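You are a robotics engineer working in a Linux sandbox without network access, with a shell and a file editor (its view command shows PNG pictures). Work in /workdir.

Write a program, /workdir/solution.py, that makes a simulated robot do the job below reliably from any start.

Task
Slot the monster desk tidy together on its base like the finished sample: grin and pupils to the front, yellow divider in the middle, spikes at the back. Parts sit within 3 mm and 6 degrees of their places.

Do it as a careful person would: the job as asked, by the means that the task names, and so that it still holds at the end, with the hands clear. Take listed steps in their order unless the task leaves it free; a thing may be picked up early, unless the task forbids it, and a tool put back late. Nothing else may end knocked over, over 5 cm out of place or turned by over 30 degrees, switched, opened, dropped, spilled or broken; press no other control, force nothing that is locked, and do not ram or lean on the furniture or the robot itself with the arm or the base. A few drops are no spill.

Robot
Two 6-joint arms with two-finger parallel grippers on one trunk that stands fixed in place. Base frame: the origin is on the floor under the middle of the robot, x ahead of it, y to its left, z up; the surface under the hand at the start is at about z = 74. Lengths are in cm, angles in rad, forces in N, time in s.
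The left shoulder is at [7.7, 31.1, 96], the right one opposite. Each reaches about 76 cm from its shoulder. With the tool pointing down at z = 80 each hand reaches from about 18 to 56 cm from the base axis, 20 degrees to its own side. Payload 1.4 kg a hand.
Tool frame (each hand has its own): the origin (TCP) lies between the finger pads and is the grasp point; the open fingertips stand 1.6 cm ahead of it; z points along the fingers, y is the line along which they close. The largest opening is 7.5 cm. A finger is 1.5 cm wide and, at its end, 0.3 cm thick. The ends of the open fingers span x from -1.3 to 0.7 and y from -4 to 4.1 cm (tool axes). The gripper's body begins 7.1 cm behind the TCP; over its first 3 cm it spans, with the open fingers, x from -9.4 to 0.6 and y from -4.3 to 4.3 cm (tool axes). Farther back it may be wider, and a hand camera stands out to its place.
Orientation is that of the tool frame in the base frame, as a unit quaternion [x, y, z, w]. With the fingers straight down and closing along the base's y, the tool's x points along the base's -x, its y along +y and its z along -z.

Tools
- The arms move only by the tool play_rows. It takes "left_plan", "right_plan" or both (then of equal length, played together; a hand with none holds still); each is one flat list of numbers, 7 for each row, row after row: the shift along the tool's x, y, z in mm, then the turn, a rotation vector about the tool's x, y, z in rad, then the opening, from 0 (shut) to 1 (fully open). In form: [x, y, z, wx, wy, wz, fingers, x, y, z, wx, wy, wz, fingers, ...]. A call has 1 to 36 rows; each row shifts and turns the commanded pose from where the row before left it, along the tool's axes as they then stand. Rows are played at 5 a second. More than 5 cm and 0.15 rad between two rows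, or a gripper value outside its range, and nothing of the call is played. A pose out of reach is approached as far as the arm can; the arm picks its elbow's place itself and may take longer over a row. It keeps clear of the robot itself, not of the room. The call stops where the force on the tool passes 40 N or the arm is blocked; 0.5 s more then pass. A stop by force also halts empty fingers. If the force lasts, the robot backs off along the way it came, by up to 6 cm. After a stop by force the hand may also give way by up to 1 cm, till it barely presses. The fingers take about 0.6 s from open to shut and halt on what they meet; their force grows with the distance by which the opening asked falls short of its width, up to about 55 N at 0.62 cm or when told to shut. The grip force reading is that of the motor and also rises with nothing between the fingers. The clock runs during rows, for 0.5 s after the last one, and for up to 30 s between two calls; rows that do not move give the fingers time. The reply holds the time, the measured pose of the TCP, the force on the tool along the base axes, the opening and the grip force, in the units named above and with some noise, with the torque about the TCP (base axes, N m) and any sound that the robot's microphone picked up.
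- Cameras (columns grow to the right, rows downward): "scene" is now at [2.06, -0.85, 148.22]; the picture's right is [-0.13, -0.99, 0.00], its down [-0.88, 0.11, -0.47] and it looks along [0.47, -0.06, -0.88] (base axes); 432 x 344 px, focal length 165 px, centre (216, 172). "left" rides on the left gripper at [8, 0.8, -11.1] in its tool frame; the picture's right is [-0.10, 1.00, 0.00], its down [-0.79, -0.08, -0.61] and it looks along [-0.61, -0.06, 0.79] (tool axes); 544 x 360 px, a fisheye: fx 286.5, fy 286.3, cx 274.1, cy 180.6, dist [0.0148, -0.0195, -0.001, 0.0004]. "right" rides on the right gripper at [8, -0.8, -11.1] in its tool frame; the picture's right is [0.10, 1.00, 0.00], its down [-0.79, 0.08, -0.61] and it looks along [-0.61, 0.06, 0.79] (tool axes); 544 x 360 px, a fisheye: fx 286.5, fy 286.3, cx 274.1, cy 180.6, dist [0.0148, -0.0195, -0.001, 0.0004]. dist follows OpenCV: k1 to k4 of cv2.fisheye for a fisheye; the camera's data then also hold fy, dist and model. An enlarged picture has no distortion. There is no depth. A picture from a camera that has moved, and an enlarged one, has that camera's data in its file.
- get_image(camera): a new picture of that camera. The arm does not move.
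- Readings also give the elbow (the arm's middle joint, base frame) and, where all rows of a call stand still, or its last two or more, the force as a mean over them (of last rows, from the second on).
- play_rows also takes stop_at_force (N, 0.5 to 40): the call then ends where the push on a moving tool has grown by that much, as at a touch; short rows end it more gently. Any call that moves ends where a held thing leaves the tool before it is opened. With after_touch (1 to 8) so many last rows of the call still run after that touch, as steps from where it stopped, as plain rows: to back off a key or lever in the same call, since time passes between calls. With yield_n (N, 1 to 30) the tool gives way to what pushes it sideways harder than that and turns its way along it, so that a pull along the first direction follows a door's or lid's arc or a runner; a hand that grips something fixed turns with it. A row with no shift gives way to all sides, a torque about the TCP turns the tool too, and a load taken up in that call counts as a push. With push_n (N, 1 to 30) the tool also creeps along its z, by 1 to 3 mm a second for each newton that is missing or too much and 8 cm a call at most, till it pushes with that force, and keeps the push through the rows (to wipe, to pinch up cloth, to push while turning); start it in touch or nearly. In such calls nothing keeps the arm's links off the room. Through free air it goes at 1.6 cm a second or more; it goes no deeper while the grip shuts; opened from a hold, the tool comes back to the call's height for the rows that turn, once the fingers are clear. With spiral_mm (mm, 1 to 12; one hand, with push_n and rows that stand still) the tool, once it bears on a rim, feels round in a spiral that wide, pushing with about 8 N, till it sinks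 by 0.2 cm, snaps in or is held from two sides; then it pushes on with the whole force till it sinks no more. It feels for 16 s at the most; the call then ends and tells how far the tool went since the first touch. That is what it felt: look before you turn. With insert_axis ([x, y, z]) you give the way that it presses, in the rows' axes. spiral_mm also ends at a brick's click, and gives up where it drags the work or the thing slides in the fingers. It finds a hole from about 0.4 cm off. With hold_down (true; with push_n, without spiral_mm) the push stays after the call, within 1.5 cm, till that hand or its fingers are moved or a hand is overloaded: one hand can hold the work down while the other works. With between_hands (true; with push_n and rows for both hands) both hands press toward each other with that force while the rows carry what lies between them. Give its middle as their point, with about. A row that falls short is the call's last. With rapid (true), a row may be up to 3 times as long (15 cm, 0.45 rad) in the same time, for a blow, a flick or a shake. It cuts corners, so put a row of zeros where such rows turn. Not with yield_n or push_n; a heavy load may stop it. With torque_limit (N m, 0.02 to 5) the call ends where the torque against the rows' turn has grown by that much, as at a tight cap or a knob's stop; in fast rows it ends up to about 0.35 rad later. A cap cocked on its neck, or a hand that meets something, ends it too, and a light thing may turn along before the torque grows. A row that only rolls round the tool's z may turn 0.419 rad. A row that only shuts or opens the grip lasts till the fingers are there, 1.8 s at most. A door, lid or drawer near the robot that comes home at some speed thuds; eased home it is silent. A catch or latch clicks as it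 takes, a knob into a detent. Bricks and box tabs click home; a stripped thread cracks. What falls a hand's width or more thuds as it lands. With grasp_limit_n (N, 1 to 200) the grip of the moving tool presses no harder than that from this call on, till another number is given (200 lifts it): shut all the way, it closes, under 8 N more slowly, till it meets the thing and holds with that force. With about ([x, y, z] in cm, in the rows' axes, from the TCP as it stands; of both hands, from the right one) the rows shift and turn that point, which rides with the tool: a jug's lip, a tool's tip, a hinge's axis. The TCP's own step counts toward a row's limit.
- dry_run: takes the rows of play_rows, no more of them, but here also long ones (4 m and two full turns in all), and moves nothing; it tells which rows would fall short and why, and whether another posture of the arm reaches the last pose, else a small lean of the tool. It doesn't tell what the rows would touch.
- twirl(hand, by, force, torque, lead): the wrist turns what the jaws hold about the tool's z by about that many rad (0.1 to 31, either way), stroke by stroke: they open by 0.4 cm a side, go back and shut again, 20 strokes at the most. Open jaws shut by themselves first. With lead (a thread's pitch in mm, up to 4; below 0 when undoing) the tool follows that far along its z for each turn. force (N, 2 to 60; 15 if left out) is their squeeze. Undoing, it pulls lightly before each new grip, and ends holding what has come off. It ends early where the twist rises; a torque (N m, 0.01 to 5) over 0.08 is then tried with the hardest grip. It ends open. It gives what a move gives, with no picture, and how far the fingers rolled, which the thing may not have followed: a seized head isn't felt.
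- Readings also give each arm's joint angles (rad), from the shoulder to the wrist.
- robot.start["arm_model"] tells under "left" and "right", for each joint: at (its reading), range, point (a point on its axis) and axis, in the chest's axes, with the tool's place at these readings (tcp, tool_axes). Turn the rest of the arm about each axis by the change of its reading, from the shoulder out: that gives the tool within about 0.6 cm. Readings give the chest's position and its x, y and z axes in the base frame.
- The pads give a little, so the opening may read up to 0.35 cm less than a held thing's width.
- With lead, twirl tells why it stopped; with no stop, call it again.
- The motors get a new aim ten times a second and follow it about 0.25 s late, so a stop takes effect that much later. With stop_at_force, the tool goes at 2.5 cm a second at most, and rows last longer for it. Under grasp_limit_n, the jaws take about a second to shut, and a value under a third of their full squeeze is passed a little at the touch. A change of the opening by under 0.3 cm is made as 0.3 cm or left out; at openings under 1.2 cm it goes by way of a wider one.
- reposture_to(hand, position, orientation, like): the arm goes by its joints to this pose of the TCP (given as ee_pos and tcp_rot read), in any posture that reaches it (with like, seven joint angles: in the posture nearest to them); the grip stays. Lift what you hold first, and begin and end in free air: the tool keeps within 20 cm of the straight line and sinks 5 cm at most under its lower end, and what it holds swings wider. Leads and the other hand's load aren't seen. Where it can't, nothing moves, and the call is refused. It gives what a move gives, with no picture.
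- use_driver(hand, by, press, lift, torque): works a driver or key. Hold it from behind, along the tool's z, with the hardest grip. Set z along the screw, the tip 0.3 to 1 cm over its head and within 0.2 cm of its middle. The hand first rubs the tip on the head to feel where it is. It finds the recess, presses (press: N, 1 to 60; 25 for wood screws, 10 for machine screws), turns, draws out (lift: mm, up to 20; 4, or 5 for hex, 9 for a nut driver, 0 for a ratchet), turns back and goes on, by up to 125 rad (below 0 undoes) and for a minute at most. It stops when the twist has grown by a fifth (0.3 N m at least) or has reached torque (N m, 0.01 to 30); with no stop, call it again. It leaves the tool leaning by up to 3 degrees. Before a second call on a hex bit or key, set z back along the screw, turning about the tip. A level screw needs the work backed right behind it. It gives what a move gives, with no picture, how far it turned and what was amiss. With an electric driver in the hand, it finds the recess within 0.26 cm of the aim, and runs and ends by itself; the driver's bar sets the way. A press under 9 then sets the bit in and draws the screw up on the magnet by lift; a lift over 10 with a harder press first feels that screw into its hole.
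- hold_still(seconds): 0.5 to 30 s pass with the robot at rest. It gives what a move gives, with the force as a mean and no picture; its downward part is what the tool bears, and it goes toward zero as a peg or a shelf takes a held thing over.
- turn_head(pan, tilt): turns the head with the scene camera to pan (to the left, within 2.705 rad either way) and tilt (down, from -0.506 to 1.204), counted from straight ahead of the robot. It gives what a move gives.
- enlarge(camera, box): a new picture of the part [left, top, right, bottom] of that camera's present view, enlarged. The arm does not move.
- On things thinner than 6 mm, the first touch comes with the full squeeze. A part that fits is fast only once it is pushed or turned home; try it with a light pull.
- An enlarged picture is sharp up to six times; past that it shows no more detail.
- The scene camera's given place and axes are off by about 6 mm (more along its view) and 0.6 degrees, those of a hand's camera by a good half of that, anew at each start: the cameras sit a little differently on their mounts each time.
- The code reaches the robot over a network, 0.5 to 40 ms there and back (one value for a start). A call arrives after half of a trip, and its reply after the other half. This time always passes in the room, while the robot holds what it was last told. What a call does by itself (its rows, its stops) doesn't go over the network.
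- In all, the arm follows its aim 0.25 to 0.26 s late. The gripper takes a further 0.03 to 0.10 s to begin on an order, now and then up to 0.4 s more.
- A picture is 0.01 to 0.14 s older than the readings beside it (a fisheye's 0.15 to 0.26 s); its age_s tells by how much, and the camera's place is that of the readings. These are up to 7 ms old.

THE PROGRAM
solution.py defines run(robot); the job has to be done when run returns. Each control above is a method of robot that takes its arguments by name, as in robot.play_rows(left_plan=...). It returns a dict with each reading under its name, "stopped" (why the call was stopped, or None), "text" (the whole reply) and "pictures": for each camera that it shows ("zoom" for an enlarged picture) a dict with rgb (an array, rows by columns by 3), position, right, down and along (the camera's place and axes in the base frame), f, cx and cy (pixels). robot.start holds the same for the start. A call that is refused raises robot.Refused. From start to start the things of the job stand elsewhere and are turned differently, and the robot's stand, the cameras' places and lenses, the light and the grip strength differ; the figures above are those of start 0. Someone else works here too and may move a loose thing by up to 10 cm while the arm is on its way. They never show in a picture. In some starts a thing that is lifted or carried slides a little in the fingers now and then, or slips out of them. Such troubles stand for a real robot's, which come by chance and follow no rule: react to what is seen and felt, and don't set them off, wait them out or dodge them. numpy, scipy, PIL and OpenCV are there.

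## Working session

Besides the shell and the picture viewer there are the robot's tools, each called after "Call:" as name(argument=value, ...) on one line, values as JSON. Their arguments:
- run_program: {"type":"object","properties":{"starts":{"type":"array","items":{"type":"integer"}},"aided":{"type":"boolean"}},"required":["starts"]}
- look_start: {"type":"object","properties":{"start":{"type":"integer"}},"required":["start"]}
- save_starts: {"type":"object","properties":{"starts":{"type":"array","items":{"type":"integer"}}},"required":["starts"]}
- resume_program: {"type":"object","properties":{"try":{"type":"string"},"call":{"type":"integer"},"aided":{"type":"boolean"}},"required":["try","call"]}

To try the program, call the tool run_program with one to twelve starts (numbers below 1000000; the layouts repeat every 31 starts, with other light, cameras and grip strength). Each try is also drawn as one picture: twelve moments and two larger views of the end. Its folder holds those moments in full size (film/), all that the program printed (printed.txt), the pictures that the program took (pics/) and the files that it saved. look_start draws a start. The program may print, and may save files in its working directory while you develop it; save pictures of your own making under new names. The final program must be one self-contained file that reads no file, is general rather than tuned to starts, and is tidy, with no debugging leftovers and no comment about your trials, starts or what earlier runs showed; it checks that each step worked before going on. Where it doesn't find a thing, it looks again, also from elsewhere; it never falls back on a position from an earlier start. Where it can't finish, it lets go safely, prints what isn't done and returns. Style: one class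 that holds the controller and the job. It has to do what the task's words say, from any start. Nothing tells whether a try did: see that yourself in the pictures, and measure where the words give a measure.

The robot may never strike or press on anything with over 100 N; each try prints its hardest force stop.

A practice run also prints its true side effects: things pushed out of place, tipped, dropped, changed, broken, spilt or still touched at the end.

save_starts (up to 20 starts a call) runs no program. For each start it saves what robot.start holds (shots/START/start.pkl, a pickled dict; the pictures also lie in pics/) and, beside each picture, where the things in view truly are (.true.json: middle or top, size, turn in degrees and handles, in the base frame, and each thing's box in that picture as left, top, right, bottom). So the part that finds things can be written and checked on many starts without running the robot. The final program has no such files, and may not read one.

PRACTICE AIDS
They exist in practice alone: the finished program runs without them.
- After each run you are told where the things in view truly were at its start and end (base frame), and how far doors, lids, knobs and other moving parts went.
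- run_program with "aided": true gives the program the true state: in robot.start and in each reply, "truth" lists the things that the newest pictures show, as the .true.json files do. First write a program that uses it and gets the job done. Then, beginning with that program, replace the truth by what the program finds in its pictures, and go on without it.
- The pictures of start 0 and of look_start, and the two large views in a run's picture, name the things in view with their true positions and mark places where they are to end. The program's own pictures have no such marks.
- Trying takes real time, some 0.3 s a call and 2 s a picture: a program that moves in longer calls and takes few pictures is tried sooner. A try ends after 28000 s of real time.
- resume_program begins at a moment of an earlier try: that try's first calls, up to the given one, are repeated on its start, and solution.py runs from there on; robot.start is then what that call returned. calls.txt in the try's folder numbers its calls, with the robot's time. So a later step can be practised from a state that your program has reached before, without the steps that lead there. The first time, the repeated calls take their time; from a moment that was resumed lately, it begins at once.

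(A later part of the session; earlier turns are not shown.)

```bash
cd /workdir && awk '{n=$2; sub("#","",n); if (n+0>=425 && n+0<=612) print}' runs/054_start4383/log.txt | cut -c1-200
```

```text
 597.5 #427     look 188 right cam 1.5mm 0.29d eye*:54/1.00 d[ 2.  -0.2  1.5  0.8 -3.2  1.5] 
 600.0 #429     look 189 right cam 0.9mm 0.16d eye*:59/1.00 d[ 0.4 -0.7 -0.2  0.2 -0.3 -0.8] 
 600.0 #429 FLAT 190 1.00->1.00 turned 1 tilt 89 yaw 155 [ 32.8 -46.6  75.9] true [([33.7, -46.0, 75.7], 90, 156.0)]
 600.0 #429 EXAMINED eye [ 32.8 -46.6  75.9] z [-0.43 -0.9   0.02] y [ 0.   -0.02 -1.  ] 
 600.0 #429 SEATS right side:0.4mm/0.3d left side:0.1mm/0.2d divider:0.3mm/0.1d spikes:0.6mm/0.2d face:0.0mm/0.3d left eye:0.0mm/0.0d
 600.0 #429 ADVANCE right eye
 600.0 #429 plan eye None [ 33.5 -45.3  75.9] 2.72 right [-0.    0.79 -0.61  0.   -1.07  2.12] w 3.4 lean 0 insert cpu 0.1
 613.3 #433     steer right 0.08/0.20
 613.3 #434     look 191 right cam 0.8mm 0.21d eye*:59/1.00 d[ 0.   0.  -0.2 -0.9 -0.  -0.2] 
 614.8 #435     steer right 0.19/0.20
 614.8 #436     look 192 right cam 1.2mm 0.21d eye*:59/0.88 d[ 0.  -0.1 -0.1  0.   0.1 -0. ] 
 615.8 #437     steer right 0.10/0.24
 617.5 #438     steer right 0.06/0.12
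 622.5 #441     steer right 0.19/0.60
 622.5 #441 TAKEN right 3.28 38.0 rise 3.75
 622.5 #442     look 193 right cam 0.0mm 0.00d eye*:56/1.00 d[ 0.2  0.7 -0.6  0.   0.  -0. ] 
 639.5 #446     look 194 right cam 1.7mm 0.42d sid:67/0.96 sid:41/1.00 spi:122/0.78 div:60/0.97 fac:212/0.96 bas:8/0.50 eye*:55/0.91 eye:75/1.00 d[-0.7 -2.4 -0.  -0.2 -0.1  0.3] 
 639.5 #447     look 195 left cam 2.0mm 0.14d sam:61/0.89 sid:122/0.99 sid:70/1.00 spi:171/0.95 div:126/0.87 fac:165/0.89 bas:188/0.85 eye:28/0.93 eye:75/0.89  
 642.1 #449     look 196 right cam 0.5mm 0.10d sid:69/0.99 sid:47/0.98 spi:81/0.95 div:45/0.96 fac:228/0.98 bas:17/0.82 eye*:55/0.96 eye:75/0.72 d[ 0.7 -0.2  0.1  0.1  0.1 -0.1] 
 642.1 #449   off [-1.   0.4 31.1 -0.1  0.7  0.2] F [-0.1, -0.4, 0.3] w 3.29
 643.7 #451     look 197 right cam 0.4mm 0.16d sid:66/0.98 sid:55/0.98 spi:58/0.98 div:46/0.91 fac:284/0.99 bas:40/0.70 eye*:55/0.95 eye:75/0.73 d[ 0.2  0.1  0.2  0.   0.2 -0.1] 
 643.7 #452     look 198 left cam 0.1mm 0.02d sam:10/1.00 sid:84/1.00 sid:76/1.00 spi:147/0.99 div:126/0.83 fac:140/0.89 bas:188/0.85 eye:25/1.00 eye:75/0.89  
 643.7 #452   off [ 1.5  1.2 22.4 -0.1  0.  -0.4] F [-2.0, -1.8, -0.3] w 3.29
 645.5 #454     look 199 right cam 0.4mm 0.10d sid:59/1.00 sid:55/0.98 spi:52/1.00 div:46/0.80 fac:296/0.96 bas:58/0.72 eye*:55/0.91 eye:75/0.69 d[ 0.2 -1.  -0.5 -0.   0.  -0. ] 
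 645.5 #455     look 200 left cam 0.1mm 0.02d sam:9/1.00 sid:75/1.00 sid:74/1.00 spi:139/0.97 div:126/0.85 fac:137/0.93 bas:188/0.86 eye:25/1.00 eye:75/0.89  
 645.5 #455   off [ 0.8 -0.  15.9 -0.1 -0.1 -0.1] F [0.8, 0.1, 0.9] w 3.29
 647.2 #457     look 201 right cam 0.1mm 0.03d sid:56/0.98 sid:56/0.95 spi:52/0.96 div:46/0.78 fac:296/0.97 bas:58/0.79 eye*:55/0.84 eye:75/0.68 d[ 0.1 -0.7 -0.   0.1  0.1 -0. ] 
 647.2 #458     look 202 left cam 0.1mm 0.02d sam:7/1.00 sid:70/0.97 sid:74/1.00 spi:139/0.97 div:126/0.88 fac:135/0.93 bas:188/0.86 eye:25/1.00 eye:75/0.89  
 647.2 #458   off [-0.2  0.3 13.9 -0.   0.  -0.1] F [-0.3, -0.3, 0.0] w 3.29
 649.0 #460     look 203 right cam 0.1mm 0.02d sid:53/0.98 sid:56/0.98 spi:55/0.93 div:46/0.72 fac:290/0.93 bas:63/0.60 eye*:55/0.91 eye:75/0.69 d[ 0.  -0.6 -0.1  0.   0.1 -0. ] 
 649.0 #460   off [-0.4 -0.  11.3  0.   0.2 -0.2] F [-0.4, 0.6, 0.6] w 3.29
 650.5 #462     look 204 right cam 0.2mm 0.06d sid:50/1.00 sid:56/0.96 spi:53/0.94 div:47/0.74 fac:289/0.97 bas:64/0.58 eye*:56/0.91 eye:75/0.80 d[-0.1 -0.2  0.3  0.1  0.1 -0. ] 
 650.5 #462   off [-0.3  0.4 10.4  0.6  0.3  0.2] F [-2.5, -1.8, 2.8] w 3.29
 652.0 #464     look 205 right cam 0.1mm 0.06d sid:50/1.00 sid:56/0.95 spi:54/0.91 div:47/0.72 fac:289/0.96 bas:63/0.63 eye*:56/0.95 eye:75/0.77 d[-0.   0.   0.2  0.1  0.1 -0. ] 
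 652.0 #464   off [-0.2  0.4 10.3  0.7  0.3  0.1] F [-2.7, -0.8, 3.7] w 3.29
 653.9 #466     look 206 right cam 0.2mm 0.06d sid:52/1.00 sid:56/0.95 spi:53/0.92 div:48/0.69 fac:289/0.93 bas:67/0.43 eye*:56/0.95 eye:75/0.75 d[-0.   0.2  0.3  0.2  0.1 -0. ] 
 653.9 #466   off [-0.2  0.6 10.1  1.  -0.1 -0.2] F [-3.3, -2.3, 3.9] w 3.29
 656.0 #468     look 207 right cam 0.2mm 0.08d sid:50/1.00 sid:56/0.96 spi:53/0.92 div:47/0.70 fac:288/0.92 bas:66/0.44 eye*:56/0.95 eye:75/0.71 d[ 0.   0.2  0.4  0.1  0.1 -0. ] 
 656.0 #468   off [ 0.1  0.6 10.   0.7 -0.2 -0. ] F [-4.4, -0.6, 7.6] w 3.29
 658.0 #469 LOWERED 10.0mm F [-1.9, -0.9, 1.8] now [ 0.4  0.6 11.3  0.8 -0.3 -0.2]
 659.5 #471     look 208 right cam 1.1mm 0.16d sid:68/0.97 sid:49/0.98 spi:74/0.95 div:45/0.96 fac*:230/0.98 bas:17/0.35 eye:56/0.96 eye:75/0.80 d[ 1.2 -0.7  0.  -0.   0.  -0. ] 
 659.5 #472     look 209 left cam 0.6mm 0.15d sam:14/1.00 sid:89/1.00 sid:69/1.00 spi:156/0.96 div:125/0.90 fac:147/0.86 bas:187/0.92 eye:23/1.00 eye:75/0.96  
 659.5 #473     look 210 right cam 0.0mm 0.02d sid:71/1.00 sid:52/0.98 spi:74/0.95 div:45/0.98 fac:260/0.99 bas:31/0.55 eye*:56/0.96 eye:75/0.92 d[-0.  -0.4 -0.1  0.   0.1 -0. ] 
 662.4 #475     look 211 right cam 0.1mm 0.06d sid:72/1.00 sid:50/0.96 spi:74/0.95 div:44/0.93 fac:243/0.98 bas:21/0.71 eye*:56/0.93 eye:75/0.89 d[ 0.  -0.   0.2  0.1  0.1 -0. ] 
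 662.4 #475   off [-1.9  1.6 27.5  0.4  0.5  0.1] F [0.1, -0.1, 0.5] w 3.29
 664.0 #477     look 212 right cam 0.2mm 0.04d sid:60/1.00 sid:55/0.98 spi:56/0.96 div:47/0.83 fac:288/0.97 bas:46/0.39 eye*:56/0.95 eye:75/0.80 d[ 0.2 -0.2 -0.1  0.1  0.1 -0. ] 
 664.0 #478     look 213 left cam 0.1mm 0.05d sid:72/0.96 sid:69/1.00 spi:142/0.94 div:125/0.90 fac:143/0.90 bas:187/0.95 eye:23/1.00 eye:75/0.93  
 664.0 #478   off [-0.4  0.1 19.6 -0.   0.4 -0.1] F [-0.3, -0.1, -0.1] w 3.29
 665.9 #480     look 214 right cam 0.2mm 0.09d sid:57/1.00 sid:55/0.98 spi:53/0.98 div:45/0.87 fac:296/0.96 bas:56/0.45 eye*:56/0.95 eye:75/0.77 d[ 0.1 -0.3  0.1  0.1  0.1 -0.1] 
 665.9 #481     look 215 left cam 0.1mm 0.03d sid:66/1.00 sid:69/1.00 spi:143/0.93 div:125/0.87 fac:142/0.89 bas:187/0.96 eye:23/1.00 eye:75/0.95  
 665.9 #481   off [ 0.1 -0.2 15.7 -0.1  0.2 -0. ] F [0.4, -0.3, 0.7] w 3.29
 667.6 #483     look 216 right cam 0.5mm 0.15d sid:53/0.92 sid:56/0.95 spi:53/0.98 div:47/0.72 fac:290/0.93 bas:61/0.36 eye*:55/0.91 eye:75/0.87 d[ 0.2 -0.   0.5  0.1  0.1 -0.1] 
 667.6 #483   off [-0.3 -0.3 12.2  0.1  0.2 -0.1] F [-1.2, -1.1, 0.2] w 3.29
 669.0 #485     look 217 right cam 0.6mm 0.11d sid:51/1.00 sid:56/0.96 spi:54/0.96 div:47/0.72 fac:288/0.95 bas:68/0.38 eye*:56/0.91 eye:75/0.69 d[ 0.2 -0.3 -0.7  0.   0.   0. ] 
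 669.0 #485   off [ 0.  -0.2  9.9  0.2  0.2 -0.3] F [-1.1, -0.1, 1.3] w 3.29
 670.6 #487     look 218 right cam 0.4mm 0.12d sid:48/0.94 sid:56/0.95 spi:50/0.92 div:44/0.75 fac:288/0.91 bas:61/0.38 eye*:56/0.88 eye:75/0.84 d[-0.2  0.1  0.6  0.2  0.1 -0. ] 
 670.6 #487   off [-0.1  0.3  9.8  1.7  0.4 -0.4] F [-2.6, -1.4, 4.2] w 3.29
 672.6 #489     look 219 right cam 0.6mm 0.12d sid:47/1.00 sid:57/0.93 spi:53/0.92 div:43/0.77 fac:289/0.85 bas:62/0.35 eye*:56/0.93 eye:75/0.81 d[-0.1  0.5  0.9  0.2  0.1 -0. ] 
 672.6 #489   off [ 0.2  0.4  9.5  2.3  0.6 -0.8] F [-4.2, -1.3, 6.7] w 3.29
 674.9 #490 LOWERED 9.5mm F [-2.1, -0.2, 2.9] now [ 1.   1.3 10.8  2.6  0.4 -1. ]
 676.4 #492     look 220 right cam 1.4mm 0.27d sid:59/0.98 sid:50/0.98 spi:72/0.99 div:46/0.89 fac*:232/1.00 bas:17/0.00 eye:56/0.98 eye:75/0.76 d[ 1.1 -0.2 -0.  -0.   0.   0.1] 
 676.4 #493     look 221 left cam 0.1mm 0.03d sam:13/1.00 sid:70/1.00 sid:67/1.00 spi:149/0.97 div:118/0.83 fac:169/0.79 bas:185/0.90 eye:22/1.00 eye:75/1.00  
 676.4 #494     look 222 right cam 0.0mm 0.01d sid:65/0.98 sid:55/0.98 spi:71/0.97 div:46/0.91 fac:272/0.99 bas:30/0.07 eye*:56/1.00 eye:75/0.87 d[-0.  -0.3  0.1  0.2  0.1 -0. ] 
 679.6 #496     look 223 right cam 0.3mm 0.05d sid:64/0.98 sid:52/0.96 spi:73/0.96 div:46/0.89 fac:250/0.99 bas:23/0.00 eye*:55/0.98 eye:75/0.84 d[-0.2 -0.2  0.3  0.   0.   0. ] 
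 679.6 #497     look 224 left cam 0.0mm 0.02d sam:9/1.00 sid:61/1.00 sid:67/1.00 spi:150/0.96 div:111/0.86 fac:169/0.83 bas:185/0.91 eye:22/1.00 eye:75/1.00  
 679.6 #497   off [-2.   1.6 26.5  0.   0.5 -0.1] F [0.2, 0.2, 0.2] w 3.29
 681.5 #499     look 225 right cam 0.1mm 0.04d sid:52/1.00 sid:55/0.98 spi:54/0.96 div:45/0.78 fac:296/0.97 bas:47/0.09 eye*:56/0.98 eye:75/0.87 d[ 0.2 -0.2 -0.1  0.2  0.1 -0. ] 
 681.5 #500     look 226 left cam 0.1mm 0.01d sam:7/1.00 sid:58/1.00 sid:67/1.00 spi:142/0.92 div:118/0.83 fac:166/0.86 bas:185/0.90 eye:23/1.00 eye:75/1.00  
 681.5 #500   off [ 0.6 -1.  17.8 -0.3  0.2 -0.1] F [-0.8, -0.2, 0.3] w 3.29
 683.6 #502     look 227 right cam 0.2mm 0.05d sid:49/1.00 sid:56/0.96 spi:52/0.96 div:45/0.78 fac:297/0.96 bas:54/0.24 eye*:55/0.87 eye:75/0.76 d[ 0.3 -0.4 -0.1  0.1  0.  -0. ] 
 683.6 #503     look 228 left cam 0.1mm 0.01d sid:51/1.00 sid:67/1.00 spi:127/0.98 div:117/0.88 fac:163/0.88 bas:181/0.93 eye:23/1.00 eye:75/1.00  
 683.6 #503   off [ 0.3 -0.2 13.6 -0.6 -0.   0.1] F [-0.2, -0.2, 0.1] w 3.29
 685.8 #505     look 229 right cam 0.1mm 0.04d sid:47/1.00 sid:56/0.98 spi:51/0.94 div:43/0.81 fac:290/0.98 bas:57/0.26 eye*:55/0.98 eye:75/0.81 d[ 0.2 -0.4 -0.1  0.2  0.  -0. ] 
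 685.8 #505   off [ 0.2  0.9 11.3  0.1  0.1 -0.2] F [1.0, 0.9, -0.2] w 3.29
 687.4 #507     look 230 right cam 0.1mm 0.02d sid:45/1.00 sid:56/0.96 spi:49/0.98 div:42/0.83 fac:290/0.95 bas:57/0.28 eye*:55/0.93 eye:75/0.84 d[-0.  -0.2  0.1  0.2  0.  -0. ] 
 687.4 #507   off [-0.   0.9 11.1  0.7  0.1 -0. ] F [-1.7, -0.5, 2.1] w 3.29
 688.9 #509     look 231 right cam 0.3mm 0.07d sid:45/1.00 sid:56/0.96 spi:49/0.96 div:42/0.81 fac:290/0.93 bas:57/0.26 eye*:55/1.00 eye:75/0.83 d[-0.1  0.5  0.4  0.3  0.1 -0. ] 
 688.9 #509   off [-0.1  1.3 10.9  1.1  0.1 -0.2] F [-2.5, -1.7, 2.0] w 3.29
 691.0 #511     look 232 right cam 0.1mm 0.02d sid:46/1.00 sid:56/0.96 spi:48/0.98 div:42/0.83 fac:290/0.94 bas:58/0.14 eye*:55/0.95 eye:75/0.84 d[ 0.  -0.1 -0.   0.2  0.  -0. ] 
 691.0 #511   off [-0.4  0.8 10.6  1.  -0.1 -0.1] F [-2.6, -0.3, 3.8] w 3.29
 693.0 #513     look 233 right cam 0.2mm 0.06d sid:46/1.00 sid:56/0.96 spi:49/0.96 div:43/0.84 fac:290/0.94 bas:57/0.12 eye*:56/0.96 eye:75/0.84 d[-0.   0.1  0.2  0.3  0.1 -0. ] 
 693.0 #513   off [-0.5  0.7 10.3  1.   0.2 -0.2] F [-2.4, -1.1, 4.4] w 3.29
 695.2 #514 LOWERED 10.3mm F [-2.5, -1.6, 1.7] now [-0.2  1.5 11.   1.1  0.1 -0.4]
 696.8 #516     look 234 right cam 0.8mm 0.13d sid:60/0.98 sid:49/0.98 spi:74/0.97 div:45/0.98 fac*:228/0.97 bas:15/0.00 eye:56/0.98 eye:75/0.89 d[ 0.1  0.4 -0.  -0.   0.  -0.2] 
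 696.8 #517     look 235 left cam 0.3mm 0.06d sam:15/1.00 sid:73/0.99 sid:66/1.00 spi:153/0.96 div:116/0.89 fac:192/0.77 bas:185/0.68 eye:22/1.00 eye:75/1.00  
 696.8 #518     look 236 right cam 0.0mm 0.02d sid:65/1.00 sid:53/0.98 spi:75/0.96 div:45/0.96 fac:263/0.99 bas:29/0.00 eye*:56/0.98 eye:75/0.87 d[ 0.  -0.2 -0.   0.1  0.1 -0. ] 
 699.5 #520     look 237 right cam 0.4mm 0.10d sid:63/0.98 sid:52/0.96 spi:78/0.99 div:46/0.91 fac:244/0.99 bas:19/0.00 eye*:56/1.00 eye:75/0.93 d[-0.3  0.2  0.5  0.2  0.1 -0. ] 
 699.5 #520   off [-1.9  2.6 27.7  0.5  0.4 -0.1] F [0.5, 0.5, 1.3] w 3.29
 700.9 #522     look 238 right cam 0.3mm 0.06d sid:53/1.00 sid:55/0.98 spi:56/0.98 div:46/0.83 fac:289/0.96 bas:45/0.00 eye*:56/0.98 eye:75/0.85 d[ 0.2 -0.  -0.3  0.3  0.1 -0.1] 
 700.9 #523     look 239 left cam 0.1mm 0.03d sam:6/1.00 sid:59/1.00 sid:66/1.00 spi:144/0.97 div:116/0.89 fac:188/0.77 bas:185/0.68 eye:23/1.00 eye:75/1.00  
 700.9 #523   off [ 0.5 -0.3 19.9 -0.4 -0.1  0.2] F [-0.3, 0.5, -0.2] w 3.29
 703.0 #525     look 240 right cam 0.4mm 0.08d sid:49/0.96 sid:56/0.98 spi:52/0.98 div:46/0.76 fac:297/0.95 bas:51/0.10 eye*:56/0.95 eye:75/0.85 d[-0.4 -0.3  0.2  0.2  0.1  0. ] 
 703.0 #526     look 241 left cam 0.1mm 0.02d sid:53/0.98 sid:66/1.00 spi:140/0.94 div:117/0.88 fac:186/0.81 bas:185/0.69 eye:22/1.00 eye:75/1.00  
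 703.0 #526   off [ 0.8  0.6 15.4  0.2  0.4 -0.3] F [0.9, 2.3, -0.4] w 3.29
 705.4 #528     look 242 right cam 0.4mm 0.11d sid:45/1.00 sid:56/0.96 spi:51/0.98 div:43/0.81 fac:297/0.93 bas:55/0.13 eye*:55/0.98 eye:75/0.84 d[ 0.6 -0.  -0.3  0.1  0.  -0.1] 
 705.4 #529     look 243 left cam 0.2mm 0.06d sid:50/0.94 sid:66/1.00 spi:125/0.98 div:117/0.91 fac:184/0.79 bas:174/0.68 eye:22/1.00 eye:75/1.00  
 705.4 #529   off [ 0.3  0.9 12.8 -0.   0.   0. ] F [-0.2, 0.8, 0.8] w 3.29
 707.5 #531     look 244 right cam 0.1mm 0.05d sid:46/1.00 sid:56/0.96 spi:49/0.98 div:43/0.79 fac:290/0.92 bas:59/0.15 eye*:55/0.95 eye:75/0.84 d[ 0.1 -0.3  0.   0.2  0.  -0. ] 
 707.5 #531   off [-0.1  0.3 10.3  0.2  0.2  0.1] F [-0.6, -0.4, 1.3] w 3.29
 709.2 #533     look 245 right cam 0.1mm 0.03d sid:47/1.00 sid:56/0.98 spi:49/0.96 div:42/0.81 fac:288/0.93 bas:62/0.16 eye*:55/0.91 eye:75/0.81 d[-0.1  0.1  0.2  0.1  0.1 -0. ] 
 709.2 #533   off [-0.2 -0.2  9.6  0.4  0.2 -0.1] F [-2.0, -0.5, 2.6] w 3.29
 711.0 #535     look 246 right cam 0.4mm 0.08d sid:47/0.98 sid:57/0.93 spi:49/0.88 div:43/0.74 fac:289/0.92 bas:60/0.03 eye*:55/0.93 eye:75/0.83 d[-0.   0.3  0.5  0.3  0.1 -0. ] 
 711.0 #535   off [-0.1  0.1  9.6  2.3  0.7 -1.4] F [-4.0, -2.2, 4.5] w 3.29
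 713.5 #536 LOWERED 9.6mm F [-1.8, -1.4, 1.4] now [-0.1  0.3 10.3  2.5  0.7 -1.4]
 715.0 #538     look 247 right cam 1.1mm 0.22d sid:52/1.00 sid:48/0.98 spi:79/0.99 div:47/0.83 fac*:221/0.99 bas:10/0.00 eye:55/0.93 eye:75/0.85 d[ 0.6  0.2 -0.  -0.   0.  -0. ] 
 715.0 #539     look 248 left cam 0.2mm 0.01d sam:15/1.00 sid:67/1.00 sid:65/0.97 spi:152/0.89 div:115/0.81 fac:198/0.74 bas:183/0.54 eye:22/1.00 eye:75/1.00  
 715.0 #540     look 249 right cam 0.2mm 0.02d sid:57/1.00 sid:53/0.98 spi:79/0.96 div:47/0.83 fac:260/0.98 bas:26/0.04 eye*:55/0.96 eye:75/0.96 d[ 0.  -0.3  0.2  0.1  0.   0. ] 
 717.6 #542     look 250 right cam 0.7mm 0.14d sid:59/1.00 sid:55/0.98 spi:67/0.99 div:47/0.81 fac:269/0.99 bas:34/0.03 eye*:55/0.98 eye:75/0.99 d[-0.9 -0.2  0.2  0.2  0.1  0.1] 
 717.6 #543     look 251 left cam 0.1mm 0.02d sid:56/1.00 sid:65/0.97 spi:144/0.94 div:110/0.80 fac:196/0.73 bas:183/0.52 eye:21/1.00 eye:75/1.00  
 717.6 #543   off [-2.1 -0.2 24.3  0.1  0.3 -0.2] F [0.1, -0.7, 0.2] w 3.29
 719.7 #545     look 252 right cam 0.3mm 0.09d sid:55/1.00 sid:55/0.98 spi:61/0.98 div:45/0.84 fac:276/0.97 bas:37/0.05 eye*:55/0.95 eye:75/0.91 d[ 0.3  0.   0.2  0.2  0.  -0.1] 
 719.7 #546     look 253 left cam 0.1mm 0.01d sid:51/0.84 sid:65/0.97 spi:141/0.92 div:107/0.80 fac:195/0.72 bas:183/0.51 eye:21/1.00 eye:75/1.00  
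 719.7 #546   off [-1.1  2.2 21.5  0.1  0.4  0.1] F [-0.4, -0.5, 0.1] w 3.29
 721.8 #548     look 254 right cam 0.4mm 0.16d sid:49/0.98 sid:55/0.98 spi:52/0.98 div:44/0.77 fac:296/0.91 bas:53/0.08 eye*:55/0.98 eye:75/0.85 d[ 0.7  0.1 -0.1  0.1  0.  -0.1] 
 721.8 #549     look 255 left cam 0.1mm 0.02d sid:52/1.00 sid:65/0.97 spi:136/0.92 div:115/0.84 fac:193/0.75 bas:183/0.53 eye:21/1.00 eye:75/1.00  
 721.8 #549   off [ 1.3  0.3 16.1 -0.2  0.  -0.1] F [-0.1, 0.5, 0.5] w 3.29
 724.1 #551     look 256 right cam 0.5mm 0.16d sid:45/1.00 sid:56/0.98 spi:50/1.00 div:43/0.84 fac:297/0.89 bas:57/0.04 eye*:54/0.98 eye:75/0.87 d[ 0.8 -0.3  0.   0.2  0.  -0.1] 
 724.1 #552     look 257 left cam 0.1mm 0.01d sid:51/1.00 sid:64/0.98 spi:131/0.95 div:116/0.84 fac:193/0.73 bas:179/0.53 eye:22/1.00 eye:75/1.00  
 724.1 #552   off [ 1.5 -0.3 14.7 -0.3 -0.  -0.1] F [-0.3, -0.9, 0.5] w 3.29
 726.2 #554     look 258 right cam 0.9mm 0.20d sid:45/1.00 sid:56/0.98 spi:51/0.98 div:43/0.79 fac:298/0.96 bas:57/0.04 eye*:54/0.89 eye:75/0.85 d[ 0.5 -0.9 -0.9 -0.  -0.1 -0. ] 
 726.2 #555     look 259 left cam 0.1mm 0.01d sid:47/1.00 sid:65/0.97 spi:127/0.93 div:115/0.85 fac:192/0.76 bas:171/0.54 eye:22/1.00 eye:75/1.00  
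 726.2 #555   off [ 0.4  0.3 13.9 -0.4 -0.  -0.1] F [-0.8, -0.1, 0.5] w 3.29
 728.5 #557     look 260 right cam 0.7mm 0.14d sid:46/1.00 sid:56/0.96 spi:48/0.98 div:42/0.81 fac:291/0.95 bas:61/0.05 eye*:55/0.98 eye:75/0.84 d[-0.5 -0.6  0.5  0.4  0.1  0.1] 
 728.5 #557   off [-0.7 -0.  11.1  0.4  0.   0.2] F [0.3, -0.4, 0.1] w 3.29
 730.1 #559     look 261 right cam 0.1mm 0.03d sid:47/1.00 sid:56/0.98 spi:50/1.00 div:42/0.81 fac:290/0.96 bas:64/0.05 eye*:55/0.93 eye:75/0.84 d[-0.1 -0.3 -0.1  0.2  0.   0. ] 
 730.1 #559   off [-0.2 -0.1  9.8  0.6 -0.1  0. ] F [-1.8, -1.5, 1.2] w 3.29
 731.8 #561     look 262 right cam 0.6mm 0.12d sid:47/0.98 sid:57/0.95 spi:49/0.98 div:44/0.77 fac:289/0.93 bas:61/0.10 eye*:55/0.89 eye:75/0.83 d[-0.1  0.5  0.8  0.4  0.1  0. ] 
 731.8 #561   off [-0.5  0.2  9.8  2.2  0.6 -0.5] F [-3.6, -2.1, 4.6] w 3.29
 734.2 #563     look 263 right cam 0.3mm 0.06d sid:47/1.00 sid:57/0.91 spi:49/0.92 div:44/0.73 fac:289/0.93 bas:61/0.10 eye*:55/0.96 eye:75/0.83 d[0.  0.3 0.3 0.3 0.  0. ] 
 734.2 #563   off [-0.3  0.1  9.7  2.3  0.6 -0.5] F [-3.7, -1.2, 5.7] w 3.29
 736.9 #564 LOWERED 9.7mm F [-2.7, -0.7, 1.8] now [ 0.2  0.6 10.7  2.7  0.4 -0.6]
 738.4 #566     look 264 right cam 1.1mm 0.21d sid:50/1.00 sid:51/0.98 spi:77/0.97 div:45/0.87 fac*:227/0.98 bas:10/0.00 eye:55/0.96 eye:75/0.91 d[ 0.9  0.1 -0.  -0.   0.  -0.2] 
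 738.4 #567     look 265 left cam 0.2mm 0.06d sid:64/1.00 sid:62/1.00 spi:149/0.88 div:115/0.80 fac:185/0.92 bas:179/0.12 eye:21/1.00 eye:75/1.00  
 738.4 #568     look 266 right cam 0.0mm 0.01d sid:56/1.00 sid:55/0.96 spi:77/0.99 div:45/0.84 fac:269/0.99 bas:36/0.08 eye*:54/0.96 eye:75/0.95 d[-0.  -0.3 -0.   0.2  0.1 -0. ] 
 738.4 #568 PUT AWAY eye
 750.4 #570     look 267 right cam 0.1mm 0.02d sid:26/1.00 spi:78/0.97 div:43/0.98 fac:57/0.96 eye*:55/0.95 eye:43/0.74 d[ 0.1 -0.1  0.1  0.2  0.  -0. ] 
 761.5 #573   off [ -0.2 -22.6  -0.4   0.1   0.1  -0.1] F [0.5, -0.3, -0.5] w 3.28
 762.6 #574   off [ -0.4 -14.1  -0.1   0.2  -0.1  -0.2] F [-0.3, 0.1, 1.1] w 3.28
 763.5 #575   off [ 0.2 -8.8  0.2 -0.   0.1 -0. ] F [-0.2, 0.1, 1.0] w 3.28
 764.4 #576   off [ 0.9 -4.9  0.4  0.   0.2 -0.3] F [0.5, -0.6, 0.8] w 3.28
 765.4 #577   off [ 0.7 -1.7  0.1 -0.1  0.1 -0.2] F [-0.2, 0.4, 1.2] w 3.28
 766.3 #578   off [-0.  -1.6 -1.6 -0.6 -0.   0.1] F [-0.6, 0.2, 3.6] w 3.28
 767.2 #579   off [ 0.  -1.6 -2.4 -1.  -0.1  0.2] F [-0.3, 0.4, 3.5] w 3.28
 768.1 #580   off [-1.  -0.8 -1.5 -1.  -0.1 -0.2] F [-1.7, 0.9, 5.3] w 3.28
 769.1 #581   off [-0.8 -0.1 -1.4 -0.9  0.1  0.1] F [-1.9, 1.0, 7.2] w 3.28
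 770.2 #582 LOWERED 0.1mm F [0.4, 0.2, 1.4] now [-0.8 -1.6 -3.1 -1.6 -0.1  0.2]
 771.3 #583 SPRING [-0.1 -0.3  0.  -0.2  0.1  0.1]
 774.6 #586     look 268 right cam 3.0mm 0.62d eye*:59/1.00 d[-0.3 -0.4 -1.9  0.1  3.1 -0.4] 
 777.1 #588     look 269 right cam 0.2mm 0.04d eye*:59/1.00 d[ 0.8  0.1 -0.5  0.7  0.4  0.9] 
 777.1 #588 FLAT 270 1.00->1.00 turned 1 tilt 88 yaw 116 [ 32.6 -45.8  75.8] true [([33.5, -45.6, 75.7], 90, 117.0)]
 777.1 #588 EXAMINED eye [ 32.6 -45.8  75.8] z [-0.9  -0.44  0.03] y [-0.02 -0.03 -1.  ] 
 777.1 #588 put at [ 33.96 -45.15  75.71] [-0.9  -0.44  0.03]
 777.1 #588 TROUBLE the eye does not go in
 785.0 #597     look 271 None cam 0.3mm 0.03d sam:1018/0.86 sid:81/0.95 sid:108/0.99 spi:200/0.71 div:154/0.86 fac:293/0.94 bas:209/0.63 eye:75/1.00 eye:75/1.00  
 785.0 #597 ADVANCE right side
 793.1 #599     look 272 right cam 4.3mm 0.31d sid*:140/0.79 sid:88/0.47 spi:106/0.79 div:180/0.87 fac:90/0.71 bas:161/0.20 eye:37/0.22 d[ 0.7  0.2 -0.5 -0.4 -0.3  0.1] 
 800.9 #601     look 273 right cam 1.5mm 0.39d sid*:116/0.97 spi:65/0.82 div:67/0.99 fac:158/0.93 bas:100/0.05 eye:29/0.97 d[-0.   0.  -0.   0.2  0.1  0. ] 
 800.9 #601 EXAMINED side [ 47.  -12.7  79.9] z [-0. -0.  1.] y [-0.03  1.    0.  ] 
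 800.9 #601 FASTEN side [ 2.5 -3.  -0.4  0.  -0.3  0.1]
 809.0 #603     look 274 right cam 0.8mm 0.22d sid*:138/0.83 sid:87/0.64 spi:98/0.87 div:182/0.76 fac:85/0.76 bas:156/0.21 eye:36/0.11 d[ 2.3 -2.5 -0.7  0.6 -0.2  0.1] 
 817.3 #605     look 275 right cam 0.4mm 0.24d sid*:111/0.99 spi:70/0.83 div:67/0.99 fac:154/0.94 bas:100/0.06 eye:29/1.00 d[-0.  -0.3  0.1 -0.2  0.1 -0. ] 
 817.3 #605 EXAMINED side [ 47.  -12.7  79.9] z [-0.   -0.01  1.  ] y [-0.03  1.    0.01] 
 817.3 #605 plan side None [ 47.  -12.7  75.5] inf cpu 7.5
 833.5 #607     look 276 right cam 0.6mm 0.16d sid*:136/0.82 sid:87/0.51 spi:97/0.85 div:182/0.79 fac:84/0.70 bas:154/0.16 eye:34/0.12 d[-0.3  0.1 -0.2 -0.2  0.  -0.1] 
 842.8 #609     look 277 right cam 0.6mm 0.09d sid*:120/0.99 spi:65/0.80 div:67/0.99 fac:155/0.95 bas:99/0.06 eye:28/0.96 d[-0.  -0.2  0.2 -0.1  0.1  0. ] 
 842.8 #609 EXAMINED side [ 47.  -12.7  79.9] z [-0. -0.  1.] y [-0.03  1.    0.  ] 
 842.8 #609 TROUBLE no side can be brought to its place
```

```bash
cd /workdir && cat src/20_class.py; sed -n '/def observe/,$p' src/50_motion.py
```

```text
class Trouble(Exception):
    """A step did not work out."""


class DeskTidyJob:
    """The controller and the job."""

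    def __init__(self, robot):
        self.robot, self.readings = robot, {}
        self.random = np.random.default_rng(0)
        self.cast = {camera: np.ones(3) for camera in (*HANDS, "scene")}
        self.estimate, self.covariance = np.zeros(0), np.zeros((0, 0))
        self.head_slot = self.allot(HEAD_DOUBT)
        self.arms = {hand: Record(slot=self.allot(ARM_DOUBT), angles=None, gripper=Record(
            kind="gripper", holder=hand, anchor=np.eye(4), slot=None)) for hand in HANDS}
        self.slots = [self.allot(np.ones(6)) for _ in ("sample", "board", "base", *SEATS)]
        self.bodies, self.base, self.board = [], None, None
        self.setbacks, self.calibrated = 0, False
        self.read(robot.start)
        for hand, arm in self.arms.items():
            arm.lens = robot.start["pictures"][hand]
            arm.mount = inverse(arm.reading) @ self.camera_pose(arm.lens)
            arm.opening = arm.width

    def read(self, reply):
        """Takes in a reply's readings; an arm's errors drift as it moves."""
        self.readings.update(reply)
        for hand, arm in self.arms.items():
            arm.reading = shift(*self.readings[hand + "_ee_pos"])
            arm.reading[:3, :3] = Rotation.from_quat(self.readings[hand + "_tcp_rot"]).as_matrix()
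            arm.width = self.readings[hand + "_grip_width"]
            angles = arm_angles(hand, arm.reading)[0]
            if arm.angles is not None:
                travel = min(length(angles - arm.angles), 1.0)
                self.loosen(arm.slot, np.full(6, np.sqrt(0.0002 + 0.02 * travel) * DEGREE))
            arm.angles, arm.gripper.shape = angles, gripper_shape(round(max(arm.width, 0), 2))
        self.refresh()
        return reply

    def named(self, *kinds):
        return [body for body in self.bodies if body.kind in kinds]

    def landmarks(self):
        return self.named("base", "sample", *PANEL_COLOURS)

    def besides(self, body):
        return [other for other in self.bodies if other is not body]

    def forget(self, body):
        self.bodies = self.besides(body)

    def load(self, hand):
        return next((body for body in self.bodies if body.holder == hand), None)

    # ---------------------------------------------------------------- the estimate
    # One Kalman filter holds the errors of the arms, the cameras and the bodies' poses.

    def allot(self, doubts):
        start = len(self.estimate)
        self.estimate = np.r_[self.estimate, np.zeros(len(doubts))]
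        self.covariance = block_diag(self.covariance, np.diag(doubts ** 2))
        return np.arange(start, len(self.estimate))

    def loosen(self, slot, doubts):
        self.covariance[slot[:len(doubts)], slot[:len(doubts)]] += doubts ** 2

    def new_body(self, kind):
        spare = [slot for slot in self.slots if all(body.slot is not slot for body in self.bodies)]
        return Record(kind=kind, shape=SHAPES[kind], slot=spare[0], holder=None, anchor=np.eye(4),
                      pose=np.eye(4))

    @staticmethod
    def fixture(kind, pose):
        """A body that is only kept clear of."""
        return Record(kind=kind, shape=SHAPES[kind], slot=None, holder=None, anchor=pose, pose=pose)

    def assume(self, body, pose, doubts, holder=None):
        """Starts a body's estimate afresh, standing in the room or riding with a hand."""
        body.holder, body.pose = holder, pose
        body.anchor = inverse(self.tool(holder)) @ pose if holder else pose
        self.estimate[body.slot] = self.covariance[body.slot] = self.covariance[:, body.slot] = 0
        self.loosen(body.slot, doubts)

    def fasten(self, body, pose, doubts):
        """Starts a body's estimate afresh, sharing the errors of the base's."""
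        self.assume(body, pose, doubts)
        rates = np.eye(len(self.estimate))
        rates[body.slot] += adjoint(inverse(pose)) @ self.motion(self.base)
        self.covariance = rates @ self.covariance @ rates.T

    def trunk(self, hand):
        chest = shift(z=SHOULDER[2])
        return chest @ twist(self.estimate[self.arms[hand].slot[6:12]]) @ inverse(chest)

    def tool(self, hand):
        """Where the tool truly is."""
        arm = self.arms[hand]
        return self.trunk(hand) @ arm_chain(hand, arm.angles + self.estimate[arm.slot[:6]])[0]

    def solve(self, hand, tools):
        """The joint readings at which the tool is truly at these poses, and their slack."""
        angles, slack = arm_angles(hand, inverse(self.trunk(hand)) @ tools)
        angles = angles - self.estimate[self.arms[hand].slot[:6]]
        return angles, np.minimum(slack, arm_angles(hand, arm_chain(hand, angles)[0])[1])

    def eyepoint(self, hand):
        """The hand camera's pose in the tool's axes."""
        arm = self.arms[hand]
        return arm.mount @ twist(self.estimate[arm.slot[12:]])

    def refresh(self, view=None, bodies=()):
        """Brings the poses of the bodies and of a view into line with the estimate."""
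        tools = {hand: self.tool(hand) for hand in HANDS}
        for body in (*self.bodies, *bodies, *self.grippers()):
            step = np.eye(4) if body.slot is None else twist(self.estimate[body.slot])
            body.pose = tools.get(body.holder, np.eye(4)) @ body.anchor @ step
        if view and view.holder:
            view.pose = tools[view.holder] @ self.eyepoint(view.holder)
        elif view:
            view.pose = view.anchor @ twist(self.estimate[view.slot])

    def grippers(self):
        return [arm.gripper for arm in self.arms.values()]

    def motion(self, thing):
        """How a body or a camera moves in the room with each of the unknowns."""
        rates = np.zeros((6, len(self.estimate)))
        if thing.holder:
            slot = self.arms[thing.holder].slot
            _, joints, axes = arm_chain(thing.holder, self.arms[thing.holder].angles
                                        + self.estimate[slot[:6]])
            rates[:, slot[:6]] = np.c_[np.cross(joints, axes), axes].T
            rates[:, slot[6:12]] = adjoint(shift(z=SHOULDER[2]))
        if thing.slot is not None:
            rates[:, thing.slot] = adjoint(thing.pose)
        return rates

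    def relative_motion(self, body, other):
        return adjoint(inverse(body.pose)) @ (self.motion(body) - self.motion(other))
    def observe(self, view, focus=None):
        """Folds a view into the estimate; tells whether the body in focus is there.

        Should that body not fit, it is sought in a wider range.
        """
        bodies, before = self.named("eye") + self.landmarks(), self.snapshot()
        self.fit(view, bodies)
        sure = [body for body in bodies if len(body.spots) < 20 or body.support > 0.35]
        if len(sure) < len(bodies):
            self.restore(before, view)
            self.fit(view, sure)
        if focus is None or focus.support > 0.6:
            return True
        count, support, after = len(focus.spots), focus.support, self.snapshot()
        for scale in (1, 3):
            self.restore(before, view)
            self.fit(view, [body for body in sure if body is not focus])
            self.unsettle(focus, 0.35 * scale, 3.5 * scale)
            self.fit(view, [focus])
            if focus.support > max(support + 0.3, 0.65) and len(focus.spots) > 0.6 * count:
                return True
        self.restore(after, view)
        focus.support = support
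        return support > 0.3

    def unsettle(self, body, cm, degrees):
        """Allows for a body having slid between the fingers, or on what it rests on."""
        if body.holder:
            closing = np.abs(body.pose[:3, :3].T @ self.tool(body.holder)[:3, 1])
            self.loosen(body.slot, doubt(cm * (1.05 - closing), degrees * (0.1 + closing)))
        else:
            self.loosen(body.slot, self.resting(cm, degrees, 0.4 * cm, 0.7 * degrees)(body.pose))

    def assembly(self):
        """The base and what stands on it."""
        return [body for body in self.named("base", "eye", *PANEL_COLOURS)
                if not body.holder and length(gap(self.base.pose, body.pose)[:2]) < 6.5]

    def jostle(self, cm, degrees):
        """Allows for the assembly having been pushed, and for unbraced sides having tipped."""
        rates = np.zeros((len(self.estimate), 6))
        for body in self.assembly():
            rates[body.slot] = adjoint(inverse(body.pose) @ self.base.pose)
            if body.kind == "side" and not self.occupant("divider"):
                self.loosen(body.slot, doubt(0, (degrees, 0, 0)))
        self.covariance += rates * doubt((cm, cm, 0), (0, 0, degrees)) ** 2 @ rates.T

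    def look(self, hand, body, *more, seeking=True):
        corners = np.vstack([place(part.pose, part.shape.box.corners) for part in (body, *more)])
        return self.observe(self.hand_view(hand, corners), body if seeking else None)

    def way_to_view(self, hand, points, towards, distances=(24, 29, 37, 46), others=None,
                    margin=2.5):
        """A path to where the camera sees the points from near a given direction, or None."""
        arm, load, spot = self.arms[hand], self.load(hand), points.mean(axis=0)
        headings, pitches = np.meshgrid(np.arange(24) * np.pi / 12, np.arange(18, 85, 13) * DEGREE)
        outward, sideways = arm_plane(headings.ravel())
        sights = link(np.pi / 2 + pitches.ravel(), outward)
        cameras = np.array([frame(side, np.cross(sight, side), sight, spot)
                            for sight, side in zip(sights, sideways)])
        mounts = np.array([shift(z=-distance) @ turn(Z * roll * np.pi / 6) @ turn(-X * aim * DEGREE)
                           @ inverse(self.eyepoint(hand)) for distance in distances
                           for roll in range(12) for aim in (10, 20)])
        tools = (cameras[:, None] @ mounts).reshape(-1, 4, 4)
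        angles, slack = self.solve(hand, tools)
        turned = np.arccos(np.clip(-sights @ unit(np.array(towards)).T, -1, 1)).min(axis=1)
        costs = np.repeat(turned, len(mounts)) + 0.06 * length(angles - arm.angles)
        costs += np.tile(0.015 * length(mounts[:, :3, 3]), len(cameras))
        order = [i for i in np.argsort(costs) if slack[i] > 0.25]
        bodies, found, tries = self.obstacles(hand), [], 0
        screens = [body for body in bodies if body.kind != "unknown"]
        riders = [(body.shape, inverse(self.tool(hand)) @ body.pose)
                  for body in (arm.gripper, load) if body]
        for first in range(0, len(order), 50):
            batch = np.array(order[first:first + 50])
            room = self.clearance(hand, angles[batch], arm.width, bodies, others, load)
            for i in batch[room > margin]:
                own = [Record(shape=outer, pose=tools[i] @ pose) for outer, pose in riders]
                camera = (tools[i] @ self.eyepoint(hand))[:3, 3]
                found.append((costs[i] + 2 * self.hidden(points, camera, screens + own).mean(), i))
            bound = costs[batch[-1]] if len(batch) == 50 else np.inf
            while found and (len(found) > 120 or min(found)[0] < bound):
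                best, tries = min(found)[1], tries + 1
                path = self.route(hand, angles[best], 60)
                if path is not None or tries > 8:
                    return path
                found = [entry for entry in found if length(angles[entry[1]] - angles[best]) > 0.5]
        return None
```

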